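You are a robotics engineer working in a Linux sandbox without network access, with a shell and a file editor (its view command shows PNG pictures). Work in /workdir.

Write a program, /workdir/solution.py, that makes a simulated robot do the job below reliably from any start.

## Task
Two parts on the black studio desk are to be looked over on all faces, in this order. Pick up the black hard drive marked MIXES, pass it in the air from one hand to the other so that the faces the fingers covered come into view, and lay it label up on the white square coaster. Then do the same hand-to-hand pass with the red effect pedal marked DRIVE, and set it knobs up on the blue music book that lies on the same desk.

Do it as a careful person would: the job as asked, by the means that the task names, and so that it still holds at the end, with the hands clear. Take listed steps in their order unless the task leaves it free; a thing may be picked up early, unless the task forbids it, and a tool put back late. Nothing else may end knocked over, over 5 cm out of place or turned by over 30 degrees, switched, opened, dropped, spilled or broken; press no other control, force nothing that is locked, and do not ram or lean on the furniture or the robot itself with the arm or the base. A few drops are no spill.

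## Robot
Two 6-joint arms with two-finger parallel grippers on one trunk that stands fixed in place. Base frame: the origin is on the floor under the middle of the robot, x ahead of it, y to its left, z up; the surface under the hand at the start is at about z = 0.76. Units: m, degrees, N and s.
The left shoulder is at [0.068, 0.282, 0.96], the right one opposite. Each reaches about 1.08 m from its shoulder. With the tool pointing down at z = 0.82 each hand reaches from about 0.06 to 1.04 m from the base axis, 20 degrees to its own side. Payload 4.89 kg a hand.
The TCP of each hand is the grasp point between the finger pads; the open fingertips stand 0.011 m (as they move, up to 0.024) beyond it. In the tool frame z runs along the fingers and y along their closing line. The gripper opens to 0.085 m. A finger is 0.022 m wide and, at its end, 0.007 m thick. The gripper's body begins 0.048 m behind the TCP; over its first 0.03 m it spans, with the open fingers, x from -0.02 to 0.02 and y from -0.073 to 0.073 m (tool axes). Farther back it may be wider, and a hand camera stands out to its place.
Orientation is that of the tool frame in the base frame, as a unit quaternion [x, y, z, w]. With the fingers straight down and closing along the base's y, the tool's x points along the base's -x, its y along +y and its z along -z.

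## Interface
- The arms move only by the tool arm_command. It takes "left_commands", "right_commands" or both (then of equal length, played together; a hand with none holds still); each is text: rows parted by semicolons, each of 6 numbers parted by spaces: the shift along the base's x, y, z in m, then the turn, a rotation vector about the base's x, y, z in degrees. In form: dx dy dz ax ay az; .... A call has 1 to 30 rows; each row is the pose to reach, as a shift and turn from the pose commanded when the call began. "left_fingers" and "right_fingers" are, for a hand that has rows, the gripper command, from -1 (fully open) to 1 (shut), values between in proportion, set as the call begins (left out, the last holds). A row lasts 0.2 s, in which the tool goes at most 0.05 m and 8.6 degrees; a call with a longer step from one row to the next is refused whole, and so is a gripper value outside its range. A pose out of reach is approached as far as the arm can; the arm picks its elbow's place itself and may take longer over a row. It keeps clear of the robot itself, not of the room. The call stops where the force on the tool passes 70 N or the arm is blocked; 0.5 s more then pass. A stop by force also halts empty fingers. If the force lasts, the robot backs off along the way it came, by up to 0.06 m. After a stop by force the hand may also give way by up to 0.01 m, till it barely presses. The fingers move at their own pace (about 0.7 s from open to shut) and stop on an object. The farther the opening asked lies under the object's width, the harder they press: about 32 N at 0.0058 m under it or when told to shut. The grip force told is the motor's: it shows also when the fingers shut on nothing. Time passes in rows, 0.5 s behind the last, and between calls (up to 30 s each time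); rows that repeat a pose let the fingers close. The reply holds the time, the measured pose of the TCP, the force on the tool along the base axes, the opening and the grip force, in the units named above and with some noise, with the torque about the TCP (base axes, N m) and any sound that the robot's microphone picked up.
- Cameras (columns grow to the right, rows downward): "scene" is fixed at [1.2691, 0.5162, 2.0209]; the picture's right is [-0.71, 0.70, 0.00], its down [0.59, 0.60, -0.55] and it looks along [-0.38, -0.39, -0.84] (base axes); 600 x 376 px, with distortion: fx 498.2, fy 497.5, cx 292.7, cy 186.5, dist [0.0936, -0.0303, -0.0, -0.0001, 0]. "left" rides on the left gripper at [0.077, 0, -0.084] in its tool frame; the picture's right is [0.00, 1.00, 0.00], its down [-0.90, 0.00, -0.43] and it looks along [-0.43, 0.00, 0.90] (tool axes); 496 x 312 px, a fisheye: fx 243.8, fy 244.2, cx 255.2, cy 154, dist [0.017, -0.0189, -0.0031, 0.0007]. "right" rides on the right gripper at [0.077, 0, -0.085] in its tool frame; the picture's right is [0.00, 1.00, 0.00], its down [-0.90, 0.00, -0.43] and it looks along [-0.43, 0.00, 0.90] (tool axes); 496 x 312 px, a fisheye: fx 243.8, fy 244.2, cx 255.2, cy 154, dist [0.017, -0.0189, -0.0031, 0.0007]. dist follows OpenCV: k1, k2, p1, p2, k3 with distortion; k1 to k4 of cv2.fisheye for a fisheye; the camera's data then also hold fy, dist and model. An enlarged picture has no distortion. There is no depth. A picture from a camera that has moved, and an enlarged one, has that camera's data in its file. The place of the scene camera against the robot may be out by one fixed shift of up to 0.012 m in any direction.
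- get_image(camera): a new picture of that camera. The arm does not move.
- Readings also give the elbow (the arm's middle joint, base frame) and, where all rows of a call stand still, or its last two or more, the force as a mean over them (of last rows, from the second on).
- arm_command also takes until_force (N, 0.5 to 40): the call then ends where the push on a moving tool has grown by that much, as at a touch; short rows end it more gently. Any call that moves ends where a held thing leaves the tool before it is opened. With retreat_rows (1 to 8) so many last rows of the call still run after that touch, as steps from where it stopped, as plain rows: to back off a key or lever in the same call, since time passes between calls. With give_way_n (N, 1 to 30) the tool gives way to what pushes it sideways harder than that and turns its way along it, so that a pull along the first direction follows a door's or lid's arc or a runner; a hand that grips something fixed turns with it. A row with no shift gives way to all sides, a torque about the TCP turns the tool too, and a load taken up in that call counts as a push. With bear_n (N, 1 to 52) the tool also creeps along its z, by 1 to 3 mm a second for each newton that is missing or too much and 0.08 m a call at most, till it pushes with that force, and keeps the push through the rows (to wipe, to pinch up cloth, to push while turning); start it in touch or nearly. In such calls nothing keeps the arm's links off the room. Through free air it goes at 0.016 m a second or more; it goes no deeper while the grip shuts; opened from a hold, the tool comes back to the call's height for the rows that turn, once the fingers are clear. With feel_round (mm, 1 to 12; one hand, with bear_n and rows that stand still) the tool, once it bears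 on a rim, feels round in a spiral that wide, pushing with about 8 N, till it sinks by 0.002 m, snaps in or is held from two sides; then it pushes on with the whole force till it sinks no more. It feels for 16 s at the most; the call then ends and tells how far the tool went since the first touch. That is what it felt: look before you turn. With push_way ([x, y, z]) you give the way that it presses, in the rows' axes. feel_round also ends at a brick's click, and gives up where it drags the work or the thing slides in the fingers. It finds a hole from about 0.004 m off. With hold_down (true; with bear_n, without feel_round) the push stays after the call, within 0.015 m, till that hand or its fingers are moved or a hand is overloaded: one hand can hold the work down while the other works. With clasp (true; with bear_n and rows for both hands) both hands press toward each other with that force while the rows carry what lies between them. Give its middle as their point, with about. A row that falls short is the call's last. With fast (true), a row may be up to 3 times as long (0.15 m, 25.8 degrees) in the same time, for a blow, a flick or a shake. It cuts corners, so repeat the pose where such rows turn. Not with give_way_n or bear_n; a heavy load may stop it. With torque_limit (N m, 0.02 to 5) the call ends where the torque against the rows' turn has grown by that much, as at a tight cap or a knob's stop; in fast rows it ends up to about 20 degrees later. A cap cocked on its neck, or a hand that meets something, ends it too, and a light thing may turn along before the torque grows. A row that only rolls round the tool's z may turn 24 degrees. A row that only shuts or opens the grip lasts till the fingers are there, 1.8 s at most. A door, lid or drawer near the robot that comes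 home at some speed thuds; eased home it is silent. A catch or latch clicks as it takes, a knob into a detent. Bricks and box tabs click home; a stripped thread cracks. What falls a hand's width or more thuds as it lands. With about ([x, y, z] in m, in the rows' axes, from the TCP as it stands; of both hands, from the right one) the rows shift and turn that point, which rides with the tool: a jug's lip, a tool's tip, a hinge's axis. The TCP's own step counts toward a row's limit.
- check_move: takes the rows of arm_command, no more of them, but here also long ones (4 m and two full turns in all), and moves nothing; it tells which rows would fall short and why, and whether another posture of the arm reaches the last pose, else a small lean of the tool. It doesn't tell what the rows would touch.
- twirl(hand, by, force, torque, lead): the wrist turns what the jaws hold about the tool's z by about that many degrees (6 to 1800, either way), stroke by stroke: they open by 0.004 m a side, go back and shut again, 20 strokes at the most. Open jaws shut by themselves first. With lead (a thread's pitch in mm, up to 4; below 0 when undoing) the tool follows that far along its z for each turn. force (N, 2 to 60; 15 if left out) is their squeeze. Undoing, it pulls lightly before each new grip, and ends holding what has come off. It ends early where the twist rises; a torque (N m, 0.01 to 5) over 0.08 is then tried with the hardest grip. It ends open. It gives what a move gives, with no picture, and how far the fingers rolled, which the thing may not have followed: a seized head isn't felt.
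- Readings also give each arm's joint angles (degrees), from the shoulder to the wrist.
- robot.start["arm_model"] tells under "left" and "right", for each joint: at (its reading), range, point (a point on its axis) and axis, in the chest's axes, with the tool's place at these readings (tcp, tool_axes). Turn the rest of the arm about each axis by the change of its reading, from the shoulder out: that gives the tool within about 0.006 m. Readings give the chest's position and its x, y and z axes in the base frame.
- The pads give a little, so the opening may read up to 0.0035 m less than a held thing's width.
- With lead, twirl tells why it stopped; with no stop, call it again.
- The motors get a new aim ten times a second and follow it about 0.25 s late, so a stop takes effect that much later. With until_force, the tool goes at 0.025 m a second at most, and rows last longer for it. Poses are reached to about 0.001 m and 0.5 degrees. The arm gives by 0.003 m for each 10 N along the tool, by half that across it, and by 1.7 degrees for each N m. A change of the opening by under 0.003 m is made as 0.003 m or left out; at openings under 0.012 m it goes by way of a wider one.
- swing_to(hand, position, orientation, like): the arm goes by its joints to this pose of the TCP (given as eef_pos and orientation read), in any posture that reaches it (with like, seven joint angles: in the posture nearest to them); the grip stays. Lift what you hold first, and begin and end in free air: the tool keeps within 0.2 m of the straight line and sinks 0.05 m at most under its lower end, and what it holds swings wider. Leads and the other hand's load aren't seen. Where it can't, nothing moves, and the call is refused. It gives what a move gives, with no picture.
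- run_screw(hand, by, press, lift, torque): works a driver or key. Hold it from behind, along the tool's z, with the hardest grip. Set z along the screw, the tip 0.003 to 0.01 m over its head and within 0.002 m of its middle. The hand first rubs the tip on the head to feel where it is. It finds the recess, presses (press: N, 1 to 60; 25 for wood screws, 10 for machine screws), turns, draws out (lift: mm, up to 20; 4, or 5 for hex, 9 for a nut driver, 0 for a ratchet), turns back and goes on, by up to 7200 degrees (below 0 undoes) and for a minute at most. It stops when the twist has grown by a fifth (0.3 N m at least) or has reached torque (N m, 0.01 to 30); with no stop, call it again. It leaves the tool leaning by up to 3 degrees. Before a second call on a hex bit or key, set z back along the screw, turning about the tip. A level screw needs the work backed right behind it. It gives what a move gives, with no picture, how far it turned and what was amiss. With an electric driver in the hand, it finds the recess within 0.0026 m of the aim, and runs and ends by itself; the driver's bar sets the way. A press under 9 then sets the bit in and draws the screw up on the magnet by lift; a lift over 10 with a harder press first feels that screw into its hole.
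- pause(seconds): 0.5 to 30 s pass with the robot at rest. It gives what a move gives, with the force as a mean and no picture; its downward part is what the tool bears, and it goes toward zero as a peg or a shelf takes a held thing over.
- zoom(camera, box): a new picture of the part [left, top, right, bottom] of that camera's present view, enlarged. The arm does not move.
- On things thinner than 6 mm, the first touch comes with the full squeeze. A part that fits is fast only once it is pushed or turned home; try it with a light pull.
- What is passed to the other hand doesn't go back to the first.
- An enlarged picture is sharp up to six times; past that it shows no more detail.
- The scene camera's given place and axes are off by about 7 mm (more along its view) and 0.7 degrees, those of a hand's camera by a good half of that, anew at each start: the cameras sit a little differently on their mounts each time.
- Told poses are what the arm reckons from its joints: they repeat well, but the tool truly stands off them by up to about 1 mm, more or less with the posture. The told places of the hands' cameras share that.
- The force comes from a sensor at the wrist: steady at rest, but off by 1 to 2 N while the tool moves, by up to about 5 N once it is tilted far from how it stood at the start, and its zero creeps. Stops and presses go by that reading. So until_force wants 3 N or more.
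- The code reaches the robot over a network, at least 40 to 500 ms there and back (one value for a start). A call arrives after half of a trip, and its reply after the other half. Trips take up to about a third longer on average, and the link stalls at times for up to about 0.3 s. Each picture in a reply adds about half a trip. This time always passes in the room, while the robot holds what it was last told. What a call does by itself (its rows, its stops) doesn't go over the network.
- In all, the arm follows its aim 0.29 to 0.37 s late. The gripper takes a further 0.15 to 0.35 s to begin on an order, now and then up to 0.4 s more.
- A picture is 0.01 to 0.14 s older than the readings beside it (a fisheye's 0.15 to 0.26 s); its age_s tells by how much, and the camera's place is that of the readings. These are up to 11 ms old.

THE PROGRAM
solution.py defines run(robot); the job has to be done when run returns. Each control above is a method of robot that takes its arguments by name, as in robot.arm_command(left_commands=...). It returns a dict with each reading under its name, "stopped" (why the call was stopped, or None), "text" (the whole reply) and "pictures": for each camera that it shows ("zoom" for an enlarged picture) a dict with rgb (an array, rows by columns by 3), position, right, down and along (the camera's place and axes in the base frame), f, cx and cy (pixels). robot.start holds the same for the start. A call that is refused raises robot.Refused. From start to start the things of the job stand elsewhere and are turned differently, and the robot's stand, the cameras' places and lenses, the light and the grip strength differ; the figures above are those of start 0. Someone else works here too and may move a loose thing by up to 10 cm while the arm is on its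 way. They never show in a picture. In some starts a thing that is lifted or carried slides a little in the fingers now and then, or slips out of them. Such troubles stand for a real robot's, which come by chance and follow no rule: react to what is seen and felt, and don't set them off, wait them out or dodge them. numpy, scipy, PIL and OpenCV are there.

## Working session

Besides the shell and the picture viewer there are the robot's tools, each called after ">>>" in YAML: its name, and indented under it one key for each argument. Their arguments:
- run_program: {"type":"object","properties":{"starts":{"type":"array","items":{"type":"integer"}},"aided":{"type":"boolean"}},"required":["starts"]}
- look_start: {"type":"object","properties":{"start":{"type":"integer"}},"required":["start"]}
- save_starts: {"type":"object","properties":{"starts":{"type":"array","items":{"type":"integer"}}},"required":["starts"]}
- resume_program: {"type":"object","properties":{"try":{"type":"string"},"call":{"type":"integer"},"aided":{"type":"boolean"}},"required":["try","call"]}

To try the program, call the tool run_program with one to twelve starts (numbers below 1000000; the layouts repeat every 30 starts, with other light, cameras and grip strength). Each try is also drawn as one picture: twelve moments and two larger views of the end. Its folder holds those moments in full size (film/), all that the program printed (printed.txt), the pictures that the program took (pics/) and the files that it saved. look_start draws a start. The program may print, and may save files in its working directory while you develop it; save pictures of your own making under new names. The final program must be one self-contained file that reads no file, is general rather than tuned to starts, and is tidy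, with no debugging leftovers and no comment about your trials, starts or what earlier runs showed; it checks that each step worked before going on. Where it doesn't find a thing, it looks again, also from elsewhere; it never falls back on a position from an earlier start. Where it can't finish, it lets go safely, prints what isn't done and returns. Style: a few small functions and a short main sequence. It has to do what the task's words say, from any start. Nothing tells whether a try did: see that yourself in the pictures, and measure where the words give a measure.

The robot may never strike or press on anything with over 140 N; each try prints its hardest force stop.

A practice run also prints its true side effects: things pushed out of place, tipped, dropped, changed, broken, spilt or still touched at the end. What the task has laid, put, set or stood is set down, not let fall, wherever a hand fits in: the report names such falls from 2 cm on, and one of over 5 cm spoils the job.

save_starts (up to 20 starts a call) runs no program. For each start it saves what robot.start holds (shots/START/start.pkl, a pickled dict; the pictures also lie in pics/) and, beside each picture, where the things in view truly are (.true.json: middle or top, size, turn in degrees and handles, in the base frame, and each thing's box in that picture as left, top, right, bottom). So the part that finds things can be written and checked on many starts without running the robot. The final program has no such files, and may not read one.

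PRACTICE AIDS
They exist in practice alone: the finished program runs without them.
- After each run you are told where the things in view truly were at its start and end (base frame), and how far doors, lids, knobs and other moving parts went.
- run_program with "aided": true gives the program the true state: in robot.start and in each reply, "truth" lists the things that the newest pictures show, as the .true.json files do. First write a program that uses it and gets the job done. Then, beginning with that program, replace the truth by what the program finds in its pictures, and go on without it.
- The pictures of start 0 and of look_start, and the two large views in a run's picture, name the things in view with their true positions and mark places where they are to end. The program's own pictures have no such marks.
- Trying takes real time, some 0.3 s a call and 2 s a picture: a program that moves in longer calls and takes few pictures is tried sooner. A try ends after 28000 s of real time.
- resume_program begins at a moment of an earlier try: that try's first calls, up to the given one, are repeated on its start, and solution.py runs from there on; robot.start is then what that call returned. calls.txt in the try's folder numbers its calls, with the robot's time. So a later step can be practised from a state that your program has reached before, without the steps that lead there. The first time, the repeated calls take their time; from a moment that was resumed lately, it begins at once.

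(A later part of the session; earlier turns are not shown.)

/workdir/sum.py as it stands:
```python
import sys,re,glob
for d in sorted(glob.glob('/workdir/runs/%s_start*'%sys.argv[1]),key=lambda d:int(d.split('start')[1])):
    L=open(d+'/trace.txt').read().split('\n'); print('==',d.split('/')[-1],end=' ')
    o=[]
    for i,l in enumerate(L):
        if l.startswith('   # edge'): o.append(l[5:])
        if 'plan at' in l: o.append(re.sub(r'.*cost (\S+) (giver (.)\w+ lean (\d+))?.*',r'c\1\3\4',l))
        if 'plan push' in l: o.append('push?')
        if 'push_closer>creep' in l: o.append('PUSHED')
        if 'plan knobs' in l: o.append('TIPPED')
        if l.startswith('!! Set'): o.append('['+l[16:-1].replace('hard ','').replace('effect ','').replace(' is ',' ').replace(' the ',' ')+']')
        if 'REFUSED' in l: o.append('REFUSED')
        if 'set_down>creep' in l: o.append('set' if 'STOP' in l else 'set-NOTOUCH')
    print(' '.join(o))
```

>>> run_program:
  starts: [60,61,63,65,67,78,79,80,81,82]

```text
start 60: the program ran to its end; ended at 192 s after 84 calls; force stops 0; side effects: none; picture: runs/013_start60/film.png
truly, at the start (base frame, m): hard drive middle [0.749, 0.174, 0.767], turned -47.0 degrees; blank coaster middle [0.744, 0.379, 0.762], turned 127.0 degrees; effect pedal middle [0.73, -0.034, 0.785], turned 150.0 degrees; music book middle [0.782, -0.408, 0.764], turned 134.0 degrees; mixer delete button middle [0.857, 0.529, 0.802], slid to -0.0 (shut 0.0, open 0.003); mixer export button middle [0.837, 0.557, 0.802], slid to -0.0 (shut 0.0, open 0.003); keyboard space button middle [0.966, 0.271, 0.781], slid to -0.0 (shut 0.0, open 0.003)
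truly, at the end (base frame, m): hard drive middle [0.74, 0.38, 0.771], turned 62.0 degrees; blank coaster middle [0.744, 0.379, 0.762], turned 127.0 degrees; effect pedal middle [0.783, -0.404, 0.793], turned -151.0 degrees; music book middle [0.782, -0.408, 0.764], turned 134.0 degrees; mixer mic fader middle [0.74, 0.684, 0.808], slid to 0.0 (shut 0.0, open 0.05); mixer piano fader middle [0.761, 0.653, 0.808], slid to 0.0 (shut 0.0, open 0.05)
truly, parts that move: mixer delete button slides from 0 (shut) to 3 (open) mm: -0 at the start, -0 to -0 on the way, -0 at the end; mixer export button slides from 0 (shut) to 3 (open) mm: -0 at the start, -0 to -0 on the way, -0 at the end; keyboard space button slides from 0 (shut) to 3 (open) mm: -0 at the start, -0 to -0 on the way, -0 at the end; keyboard enter button slides from 0 (shut) to 3 (open) mm: -0 at the start, -0 to -0 on the way, -0 at the end; mixer play button slides from 0 (shut) to 3 (open) mm: -0 at the start, -0 to -0 on the way, -0 at the end; mixer click button slides from 0 (shut) to 3 (open) mm: -0 at the start, -0 to -0 on the way, -0 at the end; mixer stop button slides from 0 (shut) to 3 (open) mm: -0 at the start, -0 to -0 on the way, -0 at the end; mixer piano fader slides from 0 (shut) to 50 (open) mm: 0 at the start, 0 to 0 on the way, 0 at the end
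[84] Done: passing the hard drive and setting it on the coaster.
[84] Done: passing the effect pedal and setting it on the music book.

start 61: the program ran to its end; ended at 159 s after 71 calls; force stops 0; side effects: none; picture: runs/013_start61/film.png
truly, at the start (base frame, m): hard drive middle [0.687, 0.201, 0.767], turned -158.0 degrees; blank coaster middle [0.716, 0.337, 0.762], turned -49.0 degrees; effect pedal middle [0.656, -0.045, 0.785], turned -66.0 degrees; music book middle [0.709, -0.36, 0.764], turned -131.0 degrees; computer mouse middle [0.89, -0.15, 0.779], turned -70.0 degrees; mixer export button middle [0.737, 0.557, 0.802], slid to -0.0 (shut 0.0, open 0.003); mixer click button middle [0.717, 0.586, 0.802], slid to -0.0 (shut 0.0, open 0.003); note box middle [1.08, -0.19, 0.915], turned -90.0 degrees; keyboard space button middle [0.866, 0.271, 0.781], slid to -0.0 (shut 0.0, open 0.003); mixer stop button middle [0.772, 0.582, 0.802], slid to -0.0 (shut 0.0, open 0.003); mixer piano fader middle [0.661, 0.653, 0.808], slid to 0.0 (shut 0.0, open 0.05); mixer main fader middle [0.704, 0.637, 0.808], slid to 0.025 (shut 0.0, open 0.05); mixer record button middle [0.752, 0.611, 0.802], slid to -0.0 (shut 0.0, open 0.003); desk clock middle [1.1, -0.285, 0.917], turned -100.0 degrees; mixer mic fader middle [0.64, 0.685, 0.808], slid to 0.0 (shut 0.0, open 0.05)
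truly, at the end (base frame, m): hard drive middle [0.717, 0.337, 0.771], turned -118.0 degrees; blank coaster middle [0.716, 0.337, 0.762], turned -49.0 degrees; effect pedal middle [0.712, -0.357, 0.793], turned -150.0 degrees; music book middle [0.709, -0.36, 0.764], turned -131.0 degrees; mixer piano fader middle [0.661, 0.653, 0.808], slid to 0.0 (shut 0.0, open 0.05); mixer mic fader middle [0.64, 0.685, 0.808], slid to 0.0 (shut 0.0, open 0.05); mixer click button middle [0.717, 0.586, 0.802], slid to -0.0 (shut 0.0, open 0.003); mixer main fader middle [0.704, 0.637, 0.808], slid to 0.025 (shut 0.0, open 0.05); mixer export button middle [0.737, 0.557, 0.802], slid to -0.0 (shut 0.0, open 0.003); mixer delete button middle [0.757, 0.529, 0.802], slid to -0.0 (shut 0.0, open 0.003); mixer record button middle [0.752, 0.611, 0.802], slid to -0.0 (shut 0.0, open 0.003); desk microphone middle [0.69, -0.78, 0.927], turned -90.0 degrees; mixer stop button middle [0.772, 0.582, 0.802], slid to -0.0 (shut 0.0, open 0.003); mixer play button middle [0.792, 0.553, 0.802], slid to -0.0 (shut 0.0, open 0.003); desk mixer middle [0.75, 0.64, 0.781], turned -55.0 degrees; mixer phantom power switch middle [0.746, 0.686, 0.814], turned to -0.0 degrees (shut 0.0, open 36.0)
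truly, parts that move: mixer export button slides from 0 (shut) to 3 (open) mm: -0 at the start, -0 to -0 on the way, -0 at the end; mixer click button slides from 0 (shut) to 3 (open) mm: -0 at the start, -0 to -0 on the way, -0 at the end; keyboard space button slides from 0 (shut) to 3 (open) mm: -0 at the start, -0 to -0 on the way, -0 at the end; mixer stop button slides from 0 (shut) to 3 (open) mm: -0 at the start, -0 to -0 on the way, -0 at the end; mixer piano fader slides from 0 (shut) to 50 (open) mm: 0 at the start, 0 to 0 on the way, 0 at the end; mixer main fader slides from 0 (shut) to 50 (open) mm: 25 at the start, 25 to 25 on the way, 25 at the end; mixer record button slides from 0 (shut) to 3 (open) mm: -0 at the start, -0 to -0 on the way, -0 at the end; mixer mic fader slides from 0 (shut) to 50 (open) mm: 0 at the start, 0 to 0 on the way, 0 at the end
[71] Done: passing the hard drive and setting it on the coaster.
[71] Done: passing the effect pedal and setting it on the music book.

start 63: the program ran to its end; ended at 269 s after 103 calls; force stops 0; side effects: none; picture: runs/013_start63/film.png
truly, at the start (base frame, m): hard drive middle [0.604, 0.151, 0.767], turned -69.0 degrees; blank coaster middle [0.732, 0.305, 0.762], turned 57.0 degrees; effect pedal middle [0.776, -0.061, 0.785], turned 2.0 degrees; music book middle [0.727, -0.374, 0.764], turned -60.0 degrees; keyboard space button middle [0.866, 0.271, 0.781], slid to -0.0 (shut 0.0, open 0.003); keyboard enter button middle [0.841, 0.092, 0.781], slid to -0.0 (shut 0.0, open 0.003); computer keyboard middle [0.905, 0.225, 0.772], turned -98.0 degrees; mixer delete button middle [0.757, 0.529, 0.802], slid to -0.0 (shut 0.0, open 0.003); computer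 mouse middle [0.89, -0.133, 0.779], turned -70.0 degrees; mixer export button middle [0.737, 0.557, 0.802], slid to -0.0 (shut 0.0, open 0.003); mixer play button middle [0.792, 0.553, 0.802], slid to -0.0 (shut 0.0, open 0.003); mixer click button middle [0.717, 0.586, 0.802], slid to -0.0 (shut 0.0, open 0.003); mixer stop button middle [0.772, 0.582, 0.802], slid to -0.0 (shut 0.0, open 0.003)
truly, at the end (base frame, m): hard drive middle [0.73, 0.304, 0.771], turned -117.0 degrees; blank coaster middle [0.732, 0.305, 0.762], turned 57.0 degrees; effect pedal middle [0.728, -0.369, 0.793], turned 31.0 degrees; music book middle [0.727, -0.374, 0.764], turned -60.0 degrees; mixer piano fader middle [0.661, 0.653, 0.808], slid to 0.0 (shut 0.0, open 0.05); mixer mic fader middle [0.64, 0.685, 0.808], slid to 0.0 (shut 0.0, open 0.05); mixer click button middle [0.717, 0.586, 0.802], slid to -0.0 (shut 0.0, open 0.003); mixer main fader middle [0.704, 0.637, 0.808], slid to 0.025 (shut 0.0, open 0.05); mixer export button middle [0.737, 0.557, 0.802], slid to -0.0 (shut 0.0, open 0.003); mixer delete button middle [0.757, 0.529, 0.802], slid to -0.0 (shut 0.0, open 0.003); mixer record button middle [0.752, 0.611, 0.802], slid to -0.0 (shut 0.0, open 0.003); desk microphone middle [0.69, -0.78, 0.927], turned -90.0 degrees; mixer stop button middle [0.772, 0.582, 0.802], slid to -0.0 (shut 0.0, open 0.003); mixer play button middle [0.792, 0.553, 0.802], slid to -0.0 (shut 0.0, open 0.003); desk mixer middle [0.75, 0.64, 0.781], turned -55.0 degrees; mixer phantom power switch middle [0.746, 0.686, 0.814], turned to -0.0 degrees (shut 0.0, open 36.0)
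truly, parts that move: keyboard space button slides from 0 (shut) to 3 (open) mm: -0 at the start, -0 to -0 on the way, -0 at the end; keyboard enter button slides from 0 (shut) to 3 (open) mm: -0 at the start, -0 to -0 on the way, -0 at the end; mixer delete button slides from 0 (shut) to 3 (open) mm: -0 at the start, -0 to -0 on the way, -0 at the end; mixer export button slides from 0 (shut) to 3 (open) mm: -0 at the start, -0 to -0 on the way, -0 at the end; mixer play button slides from 0 (shut) to 3 (open) mm: -0 at the start, -0 to -0 on the way, -0 at the end; mixer click button slides from 0 (shut) to 3 (open) mm: -0 at the start, -0 to -0 on the way, -0 at the end; mixer stop button slides from 0 (shut) to 3 (open) mm: -0 at the start, -0 to -0 on the way, -0 at the end; power conditioner main switch turns from 0 (shut) to 36 (open) degrees: 36 at the start, 36 to 36 on the way, 36 at the end
[49] Setback: the effect pedal has moved.
[69] Setback: the effect pedal is not in the right hand.
[103] Done: passing the hard drive and setting it on the coaster.
[103] Done: passing the effect pedal and setting it on the music book.

start 65: the program ran to its end; ended at 156 s after 71 calls; force stops 0; side effects: none; picture: runs/013_start65/film.png
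truly, at the start (base frame, m): hard drive middle [0.75, -0.007, 0.767], turned -2.0 degrees; blank coaster middle [0.74, 0.31, 0.762], turned 134.0 degrees; effect pedal middle [0.7, -0.158, 0.785], turned -46.0 degrees; music book middle [0.809, -0.489, 0.764], turned 155.0 degrees; computer mouse middle [0.874, -0.24, 0.779], turned -70.0 degrees; keyboard space button middle [0.916, 0.221, 0.781], slid to -0.0 (shut 0.0, open 0.003); mixer delete button middle [0.807, 0.479, 0.802], slid to -0.0 (shut 0.0, open 0.003); mixer export button middle [0.787, 0.508, 0.802], slid to -0.0 (shut 0.0, open 0.003); keyboard enter button middle [0.891, 0.043, 0.781], slid to -0.0 (shut 0.0, open 0.003); mixer click button middle [0.767, 0.536, 0.802], slid to -0.0 (shut 0.0, open 0.003); mixer play button middle [0.842, 0.504, 0.802], slid to -0.0 (shut 0.0, open 0.003); computer keyboard middle [0.955, 0.175, 0.772], turned -98.0 degrees; desk microphone middle [0.74, -0.83, 0.927], turned -90.0 degrees; mixer stop button middle [0.822, 0.532, 0.802], slid to -0.0 (shut 0.0, open 0.003)
truly, at the end (base frame, m): hard drive middle [0.733, 0.313, 0.771], turned 62.0 degrees; blank coaster middle [0.74, 0.31, 0.762], turned 134.0 degrees; effect pedal middle [0.811, -0.487, 0.793], turned -161.0 degrees; music book middle [0.809, -0.489, 0.764], turned 155.0 degrees; mixer mic fader middle [0.689, 0.635, 0.808], slid to 0.0 (shut 0.0, open 0.05); mixer piano fader middle [0.711, 0.604, 0.808], slid to 0.0 (shut 0.0, open 0.05); mixer main fader middle [0.753, 0.587, 0.808], slid to 0.025 (shut 0.0, open 0.05); mixer click button middle [0.767, 0.536, 0.802], slid to -0.0 (shut 0.0, open 0.003); mixer export button middle [0.787, 0.508, 0.802], slid to -0.0 (shut 0.0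, open 0.003); mixer delete button middle [0.807, 0.479, 0.802], slid to -0.0 (shut 0.0, open 0.003); mixer record button middle [0.802, 0.561, 0.802], slid to -0.0 (shut 0.0, open 0.003)
truly, parts that move: keyboard space button slides from 0 (shut) to 3 (open) mm: -0 at the start, -0 to -0 on the way, -0 at the end; mixer delete button slides from 0 (shut) to 3 (open) mm: -0 at the start, -0 to -0 on the way, -0 at the end; mixer export button slides from 0 (shut) to 3 (open) mm: -0 at the start, -0 to -0 on the way, -0 at the end; keyboard enter button slides from 0 (shut) to 3 (open) mm: -0 at the start, -0 to -0 on the way, -0 at the end; mixer click button slides from 0 (shut) to 3 (open) mm: -0 at the start, -0 to -0 on the way, -0 at the end; mixer play button slides from 0 (shut) to 3 (open) mm: -0 at the start, -0 to -0 on the way, -0 at the end; mixer stop button slides from 0 (shut) to 3 (open) mm: -0 at the start, -0 to -0 on the way, -0 at the end; mixer record button slides from 0 (shut) to 3 (open) mm: -0 at the start, -0 to -0 on the way, -0 at the end
[71] Done: passing the hard drive and setting it on the coaster.
[71] Done: passing the effect pedal and setting it on the music book.

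start 67: the program ran to its end; ended at 198 s after 74 calls; force stops 0; side effects: none; picture: runs/013_start67/film.png
truly, at the start (base frame, m): hard drive middle [0.705, 0.262, 0.767], turned 157.0 degrees; blank coaster middle [0.69, 0.387, 0.762], turned -90.0 degrees; effect pedal middle [0.651, 0.07, 0.785], turned 49.0 degrees; music book middle [0.729, -0.301, 0.764], turned 48.0 degrees; mixer delete button middle [0.757, 0.529, 0.802], slid to -0.0 (shut 0.0, open 0.003); mixer export button middle [0.737, 0.557, 0.802], slid to -0.0 (shut 0.0, open 0.003); mixer click button middle [0.717, 0.586, 0.802], slid to -0.0 (shut 0.0, open 0.003); mixer play button middle [0.792, 0.553, 0.802], slid to -0.0 (shut 0.0, open 0.003); mixer stop button middle [0.772, 0.582, 0.802], slid to -0.0 (shut 0.0, open 0.003); mixer record button middle [0.752, 0.611, 0.802], slid to -0.0 (shut 0.0, open 0.003); mixer main fader middle [0.704, 0.637, 0.808], slid to 0.025 (shut 0.0, open 0.05); keyboard space button middle [0.866, 0.271, 0.781], slid to -0.0 (shut 0.0, open 0.003); mixer piano fader middle [0.661, 0.653, 0.808], slid to 0.0 (shut 0.0, open 0.05); mixer monitor knob middle [0.85, 0.594, 0.813], turned to 0.0 degrees (shut 0.0, open 270.0); desk mixer middle [0.75, 0.64, 0.781], turned -55.0 degrees; mixer mic fader middle [0.64, 0.685, 0.808], slid to 0.0 (shut 0.0, open 0.05)
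truly, at the end (base frame, m): hard drive middle [0.693, 0.39, 0.771], turned -108.0 degrees; blank coaster middle [0.69, 0.387, 0.762], turned -90.0 degrees; effect pedal middle [0.732, -0.293, 0.793], turned 29.0 degrees; music book middle [0.729, -0.301, 0.764], turned 48.0 degrees; mixer piano fader middle [0.661, 0.653, 0.808], slid to 0.0 (shut 0.0, open 0.05); mixer mic fader middle [0.64, 0.685, 0.808], slid to 0.0 (shut 0.0, open 0.05); mixer click button middle [0.717, 0.586, 0.802], slid to -0.0 (shut 0.0, open 0.003); mixer main fader middle [0.704, 0.637, 0.808], slid to 0.025 (shut 0.0, open 0.05); mixer export button middle [0.737, 0.557, 0.802], slid to -0.0 (shut 0.0, open 0.003); mixer delete button middle [0.757, 0.529, 0.802], slid to -0.0 (shut 0.0, open 0.003); mixer record button middle [0.752, 0.611, 0.802], slid to -0.0 (shut 0.0, open 0.003); desk microphone middle [0.69, -0.78, 0.927], turned -90.0 degrees; mixer stop button middle [0.772, 0.582, 0.802], slid to -0.0 (shut 0.0, open 0.003); mixer play button middle [0.792, 0.553, 0.802], slid to -0.0 (shut 0.0, open 0.003); desk mixer middle [0.75, 0.64, 0.781], turned -55.0 degrees; mixer phantom power switch middle [0.746, 0.686, 0.814], turned to -0.0 degrees (shut 0.0, open 36.0)
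truly, parts that move: mixer delete button slides from 0 (shut) to 3 (open) mm: -0 at the start, -0 to -0 on the way, -0 at the end; mixer export button slides from 0 (shut) to 3 (open) mm: -0 at the start, -0 to -0 on the way, -0 at the end; mixer click button slides from 0 (shut) to 3 (open) mm: -0 at the start, -0 to -0 on the way, -0 at the end; mixer play button slides from 0 (shut) to 3 (open) mm: -0 at the start, -0 to -0 on the way, -0 at the end; mixer stop button slides from 0 (shut) to 3 (open) mm: -0 at the start, -0 to -0 on the way, -0 at the end; mixer record button slides from 0 (shut) to 3 (open) mm: -0 at the start, -0 to -0 on the way, -0 at the end; mixer main fader slides from 0 (shut) to 50 (open) mm: 25 at the start, 25 to 25 on the way, 25 at the end; keyboard space button slides from 0 (shut) to 3 (open) mm: -0 at the start, -0 to -0 on the way, -0 at the end
[74] Done: passing the hard drive and setting it on the coaster.
[74] Done: passing the effect pedal and setting it on the music book.

start 78: the program ran to its end; ended at 180 s after 71 calls; force stops 0; side effects: none; picture: runs/013_start78/film.png
truly, at the start (base frame, m): hard drive middle [0.705, -0.067, 0.767], turned 152.0 degrees; blank coaster middle [0.734, 0.173, 0.762], turned -71.0 degrees; effect pedal middle [0.698, -0.293, 0.785], turned 34.0 degrees; music book middle [0.73, -0.544, 0.764], turned -90.0 degrees; keyboard enter button middle [0.841, 0.043, 0.781], slid to -0.0 (shut 0.0, open 0.003); computer mouse middle [0.89, -0.404, 0.779], turned -70.0 degrees; desk microphone middle [0.69, -0.83, 0.927], turned -90.0 degrees; keyboard space button middle [0.866, 0.221, 0.781], slid to -0.0 (shut 0.0, open 0.003)
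truly, at the end (base frame, m): hard drive middle [0.735, 0.178, 0.771], turned -123.0 degrees; blank coaster middle [0.734, 0.173, 0.762], turned -71.0 degrees; effect pedal middle [0.735, -0.542, 0.793], turned 8.0 degrees; music book middle [0.73, -0.544, 0.764], turned -90.0 degrees; mixer piano fader middle [0.661, 0.604, 0.808], slid to 0.0 (shut 0.0, open 0.05); mixer mic fader middle [0.639, 0.635, 0.808], slid to 0.0 (shut 0.0, open 0.05); mixer click button middle [0.717, 0.536, 0.802], slid to -0.0 (shut 0.0, open 0.003); mixer main fader middle [0.703, 0.587, 0.808], slid to 0.025 (shut 0.0, open 0.05); mixer export button middle [0.737, 0.508, 0.802], slid to -0.0 (shut 0.0, open 0.003); mixer delete button middle [0.757, 0.479, 0.802], slid to -0.0 (shut 0.0, open 0.003); mixer record button middle [0.752, 0.561, 0.802], slid to -0.0 (shut 0.0, open 0.003); mixer stop button middle [0.772, 0.532, 0.802], slid to -0.0 (shut 0.0, open 0.003); mixer phantom power switch middle [0.746, 0.636, 0.814], turned to -0.0 degrees (shut 0.0, open 36.0); desk mixer middle [0.75, 0.59, 0.781], turned -55.0 degrees; mixer play button middle [0.792, 0.504, 0.802], slid to -0.0 (shut 0.0, open 0.003); mixer mic gain knob middle [0.741, 0.699, 0.813], turned to 0.0 degrees (shut 0.0, open 270.0)
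truly, parts that move: keyboard enter button slides from 0 (shut) to 3 (open) mm: -0 at the start, -0 to -0 on the way, -0 at the end; keyboard space button slides from 0 (shut) to 3 (open) mm: -0 at the start, -0 to -0 on the way, -0 at the end; mixer delete button slides from 0 (shut) to 3 (open) mm: -0 at the start, -0 to -0 on the way, -0 at the end; power conditioner main switch turns from 0 (shut) to 36 (open) degrees: 36 at the start, 36 to 36 on the way, 36 at the end; mixer play button slides from 0 (shut) to 3 (open) mm: -0 at the start, -0 to -0 on the way, -0 at the end; mixer export button slides from 0 (shut) to 3 (open) mm: -0 at the start, -0 to -0 on the way, -0 at the end; mixer click button slides from 0 (shut) to 3 (open) mm: -0 at the start, -0 to -0 on the way, -0 at the end; mixer stop button slides from 0 (shut) to 3 (open) mm: -0 at the start, -0 to -0 on the way, -0 at the end
[71] Done: passing the hard drive and setting it on the coaster.
[71] Done: passing the effect pedal and setting it on the music book.

start 79: the program ran to its end; ended at 178 s after 71 calls; force stops 0; side effects: none; picture: runs/013_start79/film.png
truly, at the start (base frame, m): hard drive middle [0.819, 0.007, 0.767], turned -1.0 degrees; blank coaster middle [0.803, 0.11, 0.762], turned 175.0 degrees; effect pedal middle [0.746, -0.12, 0.785], turned -83.0 degrees; music book middle [0.756, -0.326, 0.764], turned -179.0 degrees; keyboard enter button middle [0.941, 0.092, 0.781], slid to -0.0 (shut 0.0, open 0.003); keyboard space button middle [0.966, 0.271, 0.781], slid to -0.0 (shut 0.0, open 0.003)
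truly, at the end (base frame, m): hard drive middle [0.803, 0.11, 0.771], turned 52.0 degrees; blank coaster middle [0.803, 0.11, 0.762], turned 175.0 degrees; effect pedal middle [0.759, -0.318, 0.793], turned -150.0 degrees; music book middle [0.756, -0.326, 0.764], turned -179.0 degrees; mixer mic fader middle [0.74, 0.684, 0.808], slid to 0.0 (shut 0.0, open 0.05); mixer piano fader middle [0.761, 0.653, 0.808], slid to 0.0 (shut 0.0, open 0.05)
truly, parts that move: keyboard enter button slides from 0 (shut) to 3 (open) mm: -0 at the start, -0 to -0 on the way, -0 at the end; keyboard space button slides from 0 (shut) to 3 (open) mm: -0 at the start, -0 to -0 on the way, -0 at the end; mixer delete button slides from 0 (shut) to 3 (open) mm: -0 at the start, -0 to -0 on the way, -0 at the end; power conditioner main switch turns from 0 (shut) to 36 (open) degrees: 36 at the start, 36 to 36 on the way, 36 at the end; mixer export button slides from 0 (shut) to 3 (open) mm: -0 at the start, -0 to -0 on the way, -0 at the end; mixer play button slides from 0 (shut) to 3 (open) mm: -0 at the start, -0 to -0 on the way, -0 at the end; mixer piano fader slides from 0 (shut) to 50 (open) mm: 0 at the start, 0 to 0 on the way, 0 at the end; mixer mic fader slides from 0 (shut) to 50 (open) mm: 0 at the start, 0 to 0 on the way, 0 at the end
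[71] Done: passing the hard drive and setting it on the coaster.
[71] Done: passing the effect pedal and setting it on the music book.

start 80: the program ran to its end; ended at 189 s after 87 calls; force stops 0; side effects: none; picture: runs/013_start80/film.png
truly, at the start (base frame, m): hard drive middle [0.722, -0.035, 0.767], turned 103.0 degrees; blank coaster middle [0.685, 0.22, 0.762], turned -147.0 degrees; effect pedal middle [0.683, -0.244, 0.785], turned 2.0 degrees; music book middle [0.665, -0.452, 0.764], turned 101.0 degrees; computer mouse middle [0.89, -0.355, 0.779], turned -70.0 degrees; keyboard enter button middle [0.841, 0.042, 0.781], slid to -0.0 (shut 0.0, open 0.003); keyboard space button middle [0.866, 0.221, 0.781], slid to -0.0 (shut 0.0, open 0.003); desk clock middle [1.1, -0.335, 0.917], turned -100.0 degrees; note box middle [1.08, -0.24, 0.915], turned -90.0 degrees; computer keyboard middle [0.905, 0.175, 0.772], turned -98.0 degrees
truly, at the end (base frame, m): hard drive middle [0.684, 0.221, 0.771], turned 62.0 degrees; blank coaster middle [0.685, 0.22, 0.762], turned -147.0 degrees; effect pedal middle [0.672, -0.449, 0.793], turned 17.0 degrees; music book middle [0.665, -0.452, 0.764], turned 101.0 degrees; mixer piano fader middle [0.661, 0.603, 0.808], slid to 0.0 (shut 0.0, open 0.05); mixer mic fader middle [0.64, 0.635, 0.808], slid to 0.0 (shut 0.0, open 0.05); mixer click button middle [0.717, 0.536, 0.802], slid to -0.0 (shut 0.0, open 0.003); mixer main fader middle [0.704, 0.587, 0.808], slid to 0.025 (shut 0.0, open 0.05); mixer export button middle [0.737, 0.507, 0.802], slid to -0.0 (shut 0.0, open 0.003); mixer delete button middle [0.757, 0.479, 0.802], slid to -0.0 (shut 0.0, open 0.003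); mixer record button middle [0.752, 0.561, 0.802], slid to -0.0 (shut 0.0, open 0.003); mixer stop button middle [0.772, 0.532, 0.802], slid to -0.0 (shut 0.0, open 0.003); mixer phantom power switch middle [0.746, 0.636, 0.814], turned to -0.0 degrees (shut 0.0, open 36.0); desk mixer middle [0.75, 0.59, 0.781], turned -55.0 degrees; mixer play button middle [0.792, 0.503, 0.802], slid to -0.0 (shut 0.0, open 0.003); mixer mic gain knob middle [0.741, 0.699, 0.813], turned to 0.0 degrees (shut 0.0, open 270.0)
truly, parts that move: keyboard enter button slides from 0 (shut) to 3 (open) mm: -0 at the start, -0 to -0 on the way, -0 at the end; keyboard space button slides from 0 (shut) to 3 (open) mm: -0 at the start, -0 to -0 on the way, -0 at the end; mixer delete button slides from 0 (shut) to 3 (open) mm: -0 at the start, -0 to -0 on the way, -0 at the end; mixer play button slides from 0 (shut) to 3 (open) mm: -0 at the start, -0 to -0 on the way, -0 at the end; mixer export button slides from 0 (shut) to 3 (open) mm: -0 at the start, -0 to -0 on the way, -0 at the end; mixer click button slides from 0 (shut) to 3 (open) mm: -0 at the start, -0 to -0 on the way, -0 at the end; mixer stop button slides from 0 (shut) to 3 (open) mm: -0 at the start, -0 to -0 on the way, -0 at the end; mixer record button slides from 0 (shut) to 3 (open) mm: -0 at the start, -0 to -0 on the way, -0 at the end
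[25] Setback: the hard drive has moved.
[87] Done: passing the hard drive and setting it on the coaster.
[87] Done: passing the effect pedal and setting it on the music book.

start 81: the program ran to its end; ended at 197 s after 87 calls; force stops 0; side effects: none; picture: runs/013_start81/film.png
truly, at the start (base frame, m): hard drive middle [0.656, 0.14, 0.767], turned 54.0 degrees; blank coaster middle [0.676, 0.265, 0.762], turned 97.0 degrees; effect pedal middle [0.61, -0.142, 0.785], turned 173.0 degrees; music book middle [0.722, -0.411, 0.764], turned -46.0 degrees
truly, at the end (base frame, m): hard drive middle [0.672, 0.267, 0.771], turned 62.0 degrees; blank coaster middle [0.676, 0.265, 0.762], turned 97.0 degrees; effect pedal middle [0.726, -0.411, 0.793], turned -161.0 degrees; music book middle [0.722, -0.411, 0.764], turned -46.0 degrees; mixer piano fader middle [0.661, 0.603, 0.808], slid to 0.0 (shut 0.0, open 0.05); mixer mic fader middle [0.64, 0.635, 0.808], slid to 0.0 (shut 0.0, open 0.05); mixer click button middle [0.717, 0.536, 0.802], slid to -0.0 (shut 0.0, open 0.003); mixer main fader middle [0.704, 0.587, 0.808], slid to 0.025 (shut 0.0, open 0.05); mixer export button middle [0.737, 0.507, 0.802], slid to -0.0 (shut 0.0, open 0.003); mixer delete button middle [0.757, 0.479, 0.802], slid to -0.0 (shut 0.0, open 0.003); mixer record button middle [0.752, 0.561, 0.802], slid to -0.0 (shut 0.0, open 0.003); mixer stop button middle [0.772, 0.532, 0.802], slid to -0.0 (shut 0.0, open 0.003); mixer phantom power switch middle [0.746, 0.636, 0.814], turned to -0.0 degrees (shut 0.0, open 36.0); desk mixer middle [0.75, 0.59, 0.781], turned -55.0 degrees; mixer play button middle [0.792, 0.503, 0.802], slid to -0.0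 (shut 0.0, open 0.003); mixer mic gain knob middle [0.741, 0.699, 0.813], turned to 0.0 degrees (shut 0.0, open 270.0)
truly, parts that move: keyboard space button slides from 0 (shut) to 3 (open) mm: -0 at the start, -0 to -0 on the way, -0 at the end; keyboard enter button slides from 0 (shut) to 3 (open) mm: -0 at the start, -0 to -0 on the way, -0 at the end; mixer delete button slides from 0 (shut) to 3 (open) mm: -0 at the start, -0 to -0 on the way, -0 at the end; power conditioner main switch turns from 0 (shut) to 36 (open) degrees: 36 at the start, 36 to 36 on the way, 36 at the end; mixer play button slides from 0 (shut) to 3 (open) mm: -0 at the start, -0 to -0 on the way, -0 at the end; mixer export button slides from 0 (shut) to 3 (open) mm: -0 at the start, -0 to -0 on the way, -0 at the end; mixer click button slides from 0 (shut) to 3 (open) mm: -0 at the start, -0 to -0 on the way, -0 at the end; mixer stop button slides from 0 (shut) to 3 (open) mm: -0 at the start, -0 to -0 on the way, -0 at the end
[25] Setback: the hard drive has moved.
[87] Done: passing the hard drive and setting it on the coaster.
[87] Done: passing the effect pedal and setting it on the music book.

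start 82: the program ran to its end; ended at 171 s after 71 calls; force stops 0; side effects: none; picture: runs/013_start82/film.png
truly, at the start (base frame, m): hard drive middle [0.763, 0.104, 0.767], turned 46.0 degrees; blank coaster middle [0.681, 0.279, 0.762], turned 132.0 degrees; effect pedal middle [0.683, -0.182, 0.785], turned 99.0 degrees; music book middle [0.739, -0.448, 0.764], turned -80.0 degrees; computer mouse middle [0.882, -0.24, 0.779], turned -70.0 degrees
truly, at the end (base frame, m): hard drive middle [0.678, 0.279, 0.771], turned 63.0 degrees; blank coaster middle [0.681, 0.279, 0.762], turned 132.0 degrees; effect pedal middle [0.744, -0.444, 0.793], turned 19.0 degrees; music book middle [0.739, -0.448, 0.764], turned -80.0 degrees; mixer mic fader middle [0.69, 0.634, 0.808], slid to 0.0 (shut 0.0, open 0.05); mixer piano fader middle [0.711, 0.603, 0.808], slid to 0.0 (shut 0.0, open 0.05); mixer main fader middle [0.754, 0.587, 0.808], slid to 0.025 (shut 0.0, open 0.05); mixer click button middle [0.767, 0.536, 0.802], slid to -0.0 (shut 0.0, open 0.003); mixer export button middle [0.787, 0.507, 0.802], slid to -0.0 (shut 0.0, open 0.003); mixer delete button middle [0.807, 0.479, 0.802], slid to -0.0 (shut 0.0, open 0.003); mixer record button middle [0.802, 0.561, 0.802], slid to -0.0 (shut 0.0, open 0.003)
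truly, parts that move: keyboard space button slides from 0 (shut) to 3 (open) mm: -0 at the start, -0 to -0 on the way, -0 at the end; keyboard enter button slides from 0 (shut) to 3 (open) mm: -0 at the start, -0 to -0 on the way, -0 at the end; mixer delete button slides from 0 (shut) to 3 (open) mm: -0 at the start, -0 to -0 on the way, -0 at the end; mixer export button slides from 0 (shut) to 3 (open) mm: -0 at the start, -0 to -0 on the way, -0 at the end; mixer play button slides from 0 (shut) to 3 (open) mm: -0 at the start, -0 to -0 on the way, -0 at the end; mixer click button slides from 0 (shut) to 3 (open) mm: -0 at the start, -0 to -0 on the way, -0 at the end; mixer stop button slides from 0 (shut) to 3 (open) mm: -0 at the start, -0 to -0 on the way, -0 at the end; mixer record button slides from 0 (shut) to 3 (open) mm: -0 at the start, -0 to -0 on the way, -0 at the end
[71] Done: passing the hard drive and setting it on the coaster.
[71] Done: passing the effect pedal and setting it on the music book.
```

```bash
cd /workdir && python3 sum.py 013 && ls runs/013_start63 runs/013_start63/film && cat runs/013_start63/printed.txt | head
```

```text
== 013_start60 edge 0.661 c7.4l15 push? c2.8r15 PUSHED c2.8r15 set c1.7l15 set
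== 013_start61 edge 0.573 c1.5r15 set c1.6l15 set
== 013_start63 edge 0.575 c1.7r15 set c1.2l15 [pedal has moved] c1.1l15 [pedal not in right hand] TIPPED set
== 013_start65 edge 0.619 c1.2r15 set c2.4l15 set
== 013_start67 edge 0.573 c4.3r30 push? c2.5r15 set c0.8l15 set
== 013_start78 edge 0.571 c1.4r15 set c1.9l15 set
== 013_start79 edge 0.674 c1.9r15 set c1.5l15 set
== 013_start80 edge 0.573 c1.2r15 [drive has moved] c1.3r15 set c1.6l15 set
== 013_start81 edge 0.565 c0.9r15 [drive has moved] c0.9r15 set c1.5l15 set
== 013_start82 edge 0.615 c0.9r15 set c1.8l15 set
runs/013_start63:
calls.txt
film
film.png
pics
printed.txt
solution.py
trace.txt

runs/013_start63/film:
00_0s.png
01_32s.png
02_45s.png
03_65s.png
04_83s.png
05_105s.png
06_120s.png
07_144s.png
08_173s.png
09_207s.png
10_234s.png
11_269s.png
[49] Setback: the effect pedal has moved.
[69] Setback: the effect pedal is not in the right hand.
[103] Done: passing the hard drive and setting it on the coaster.
[103] Done: passing the effect pedal and setting it on the music book.
```

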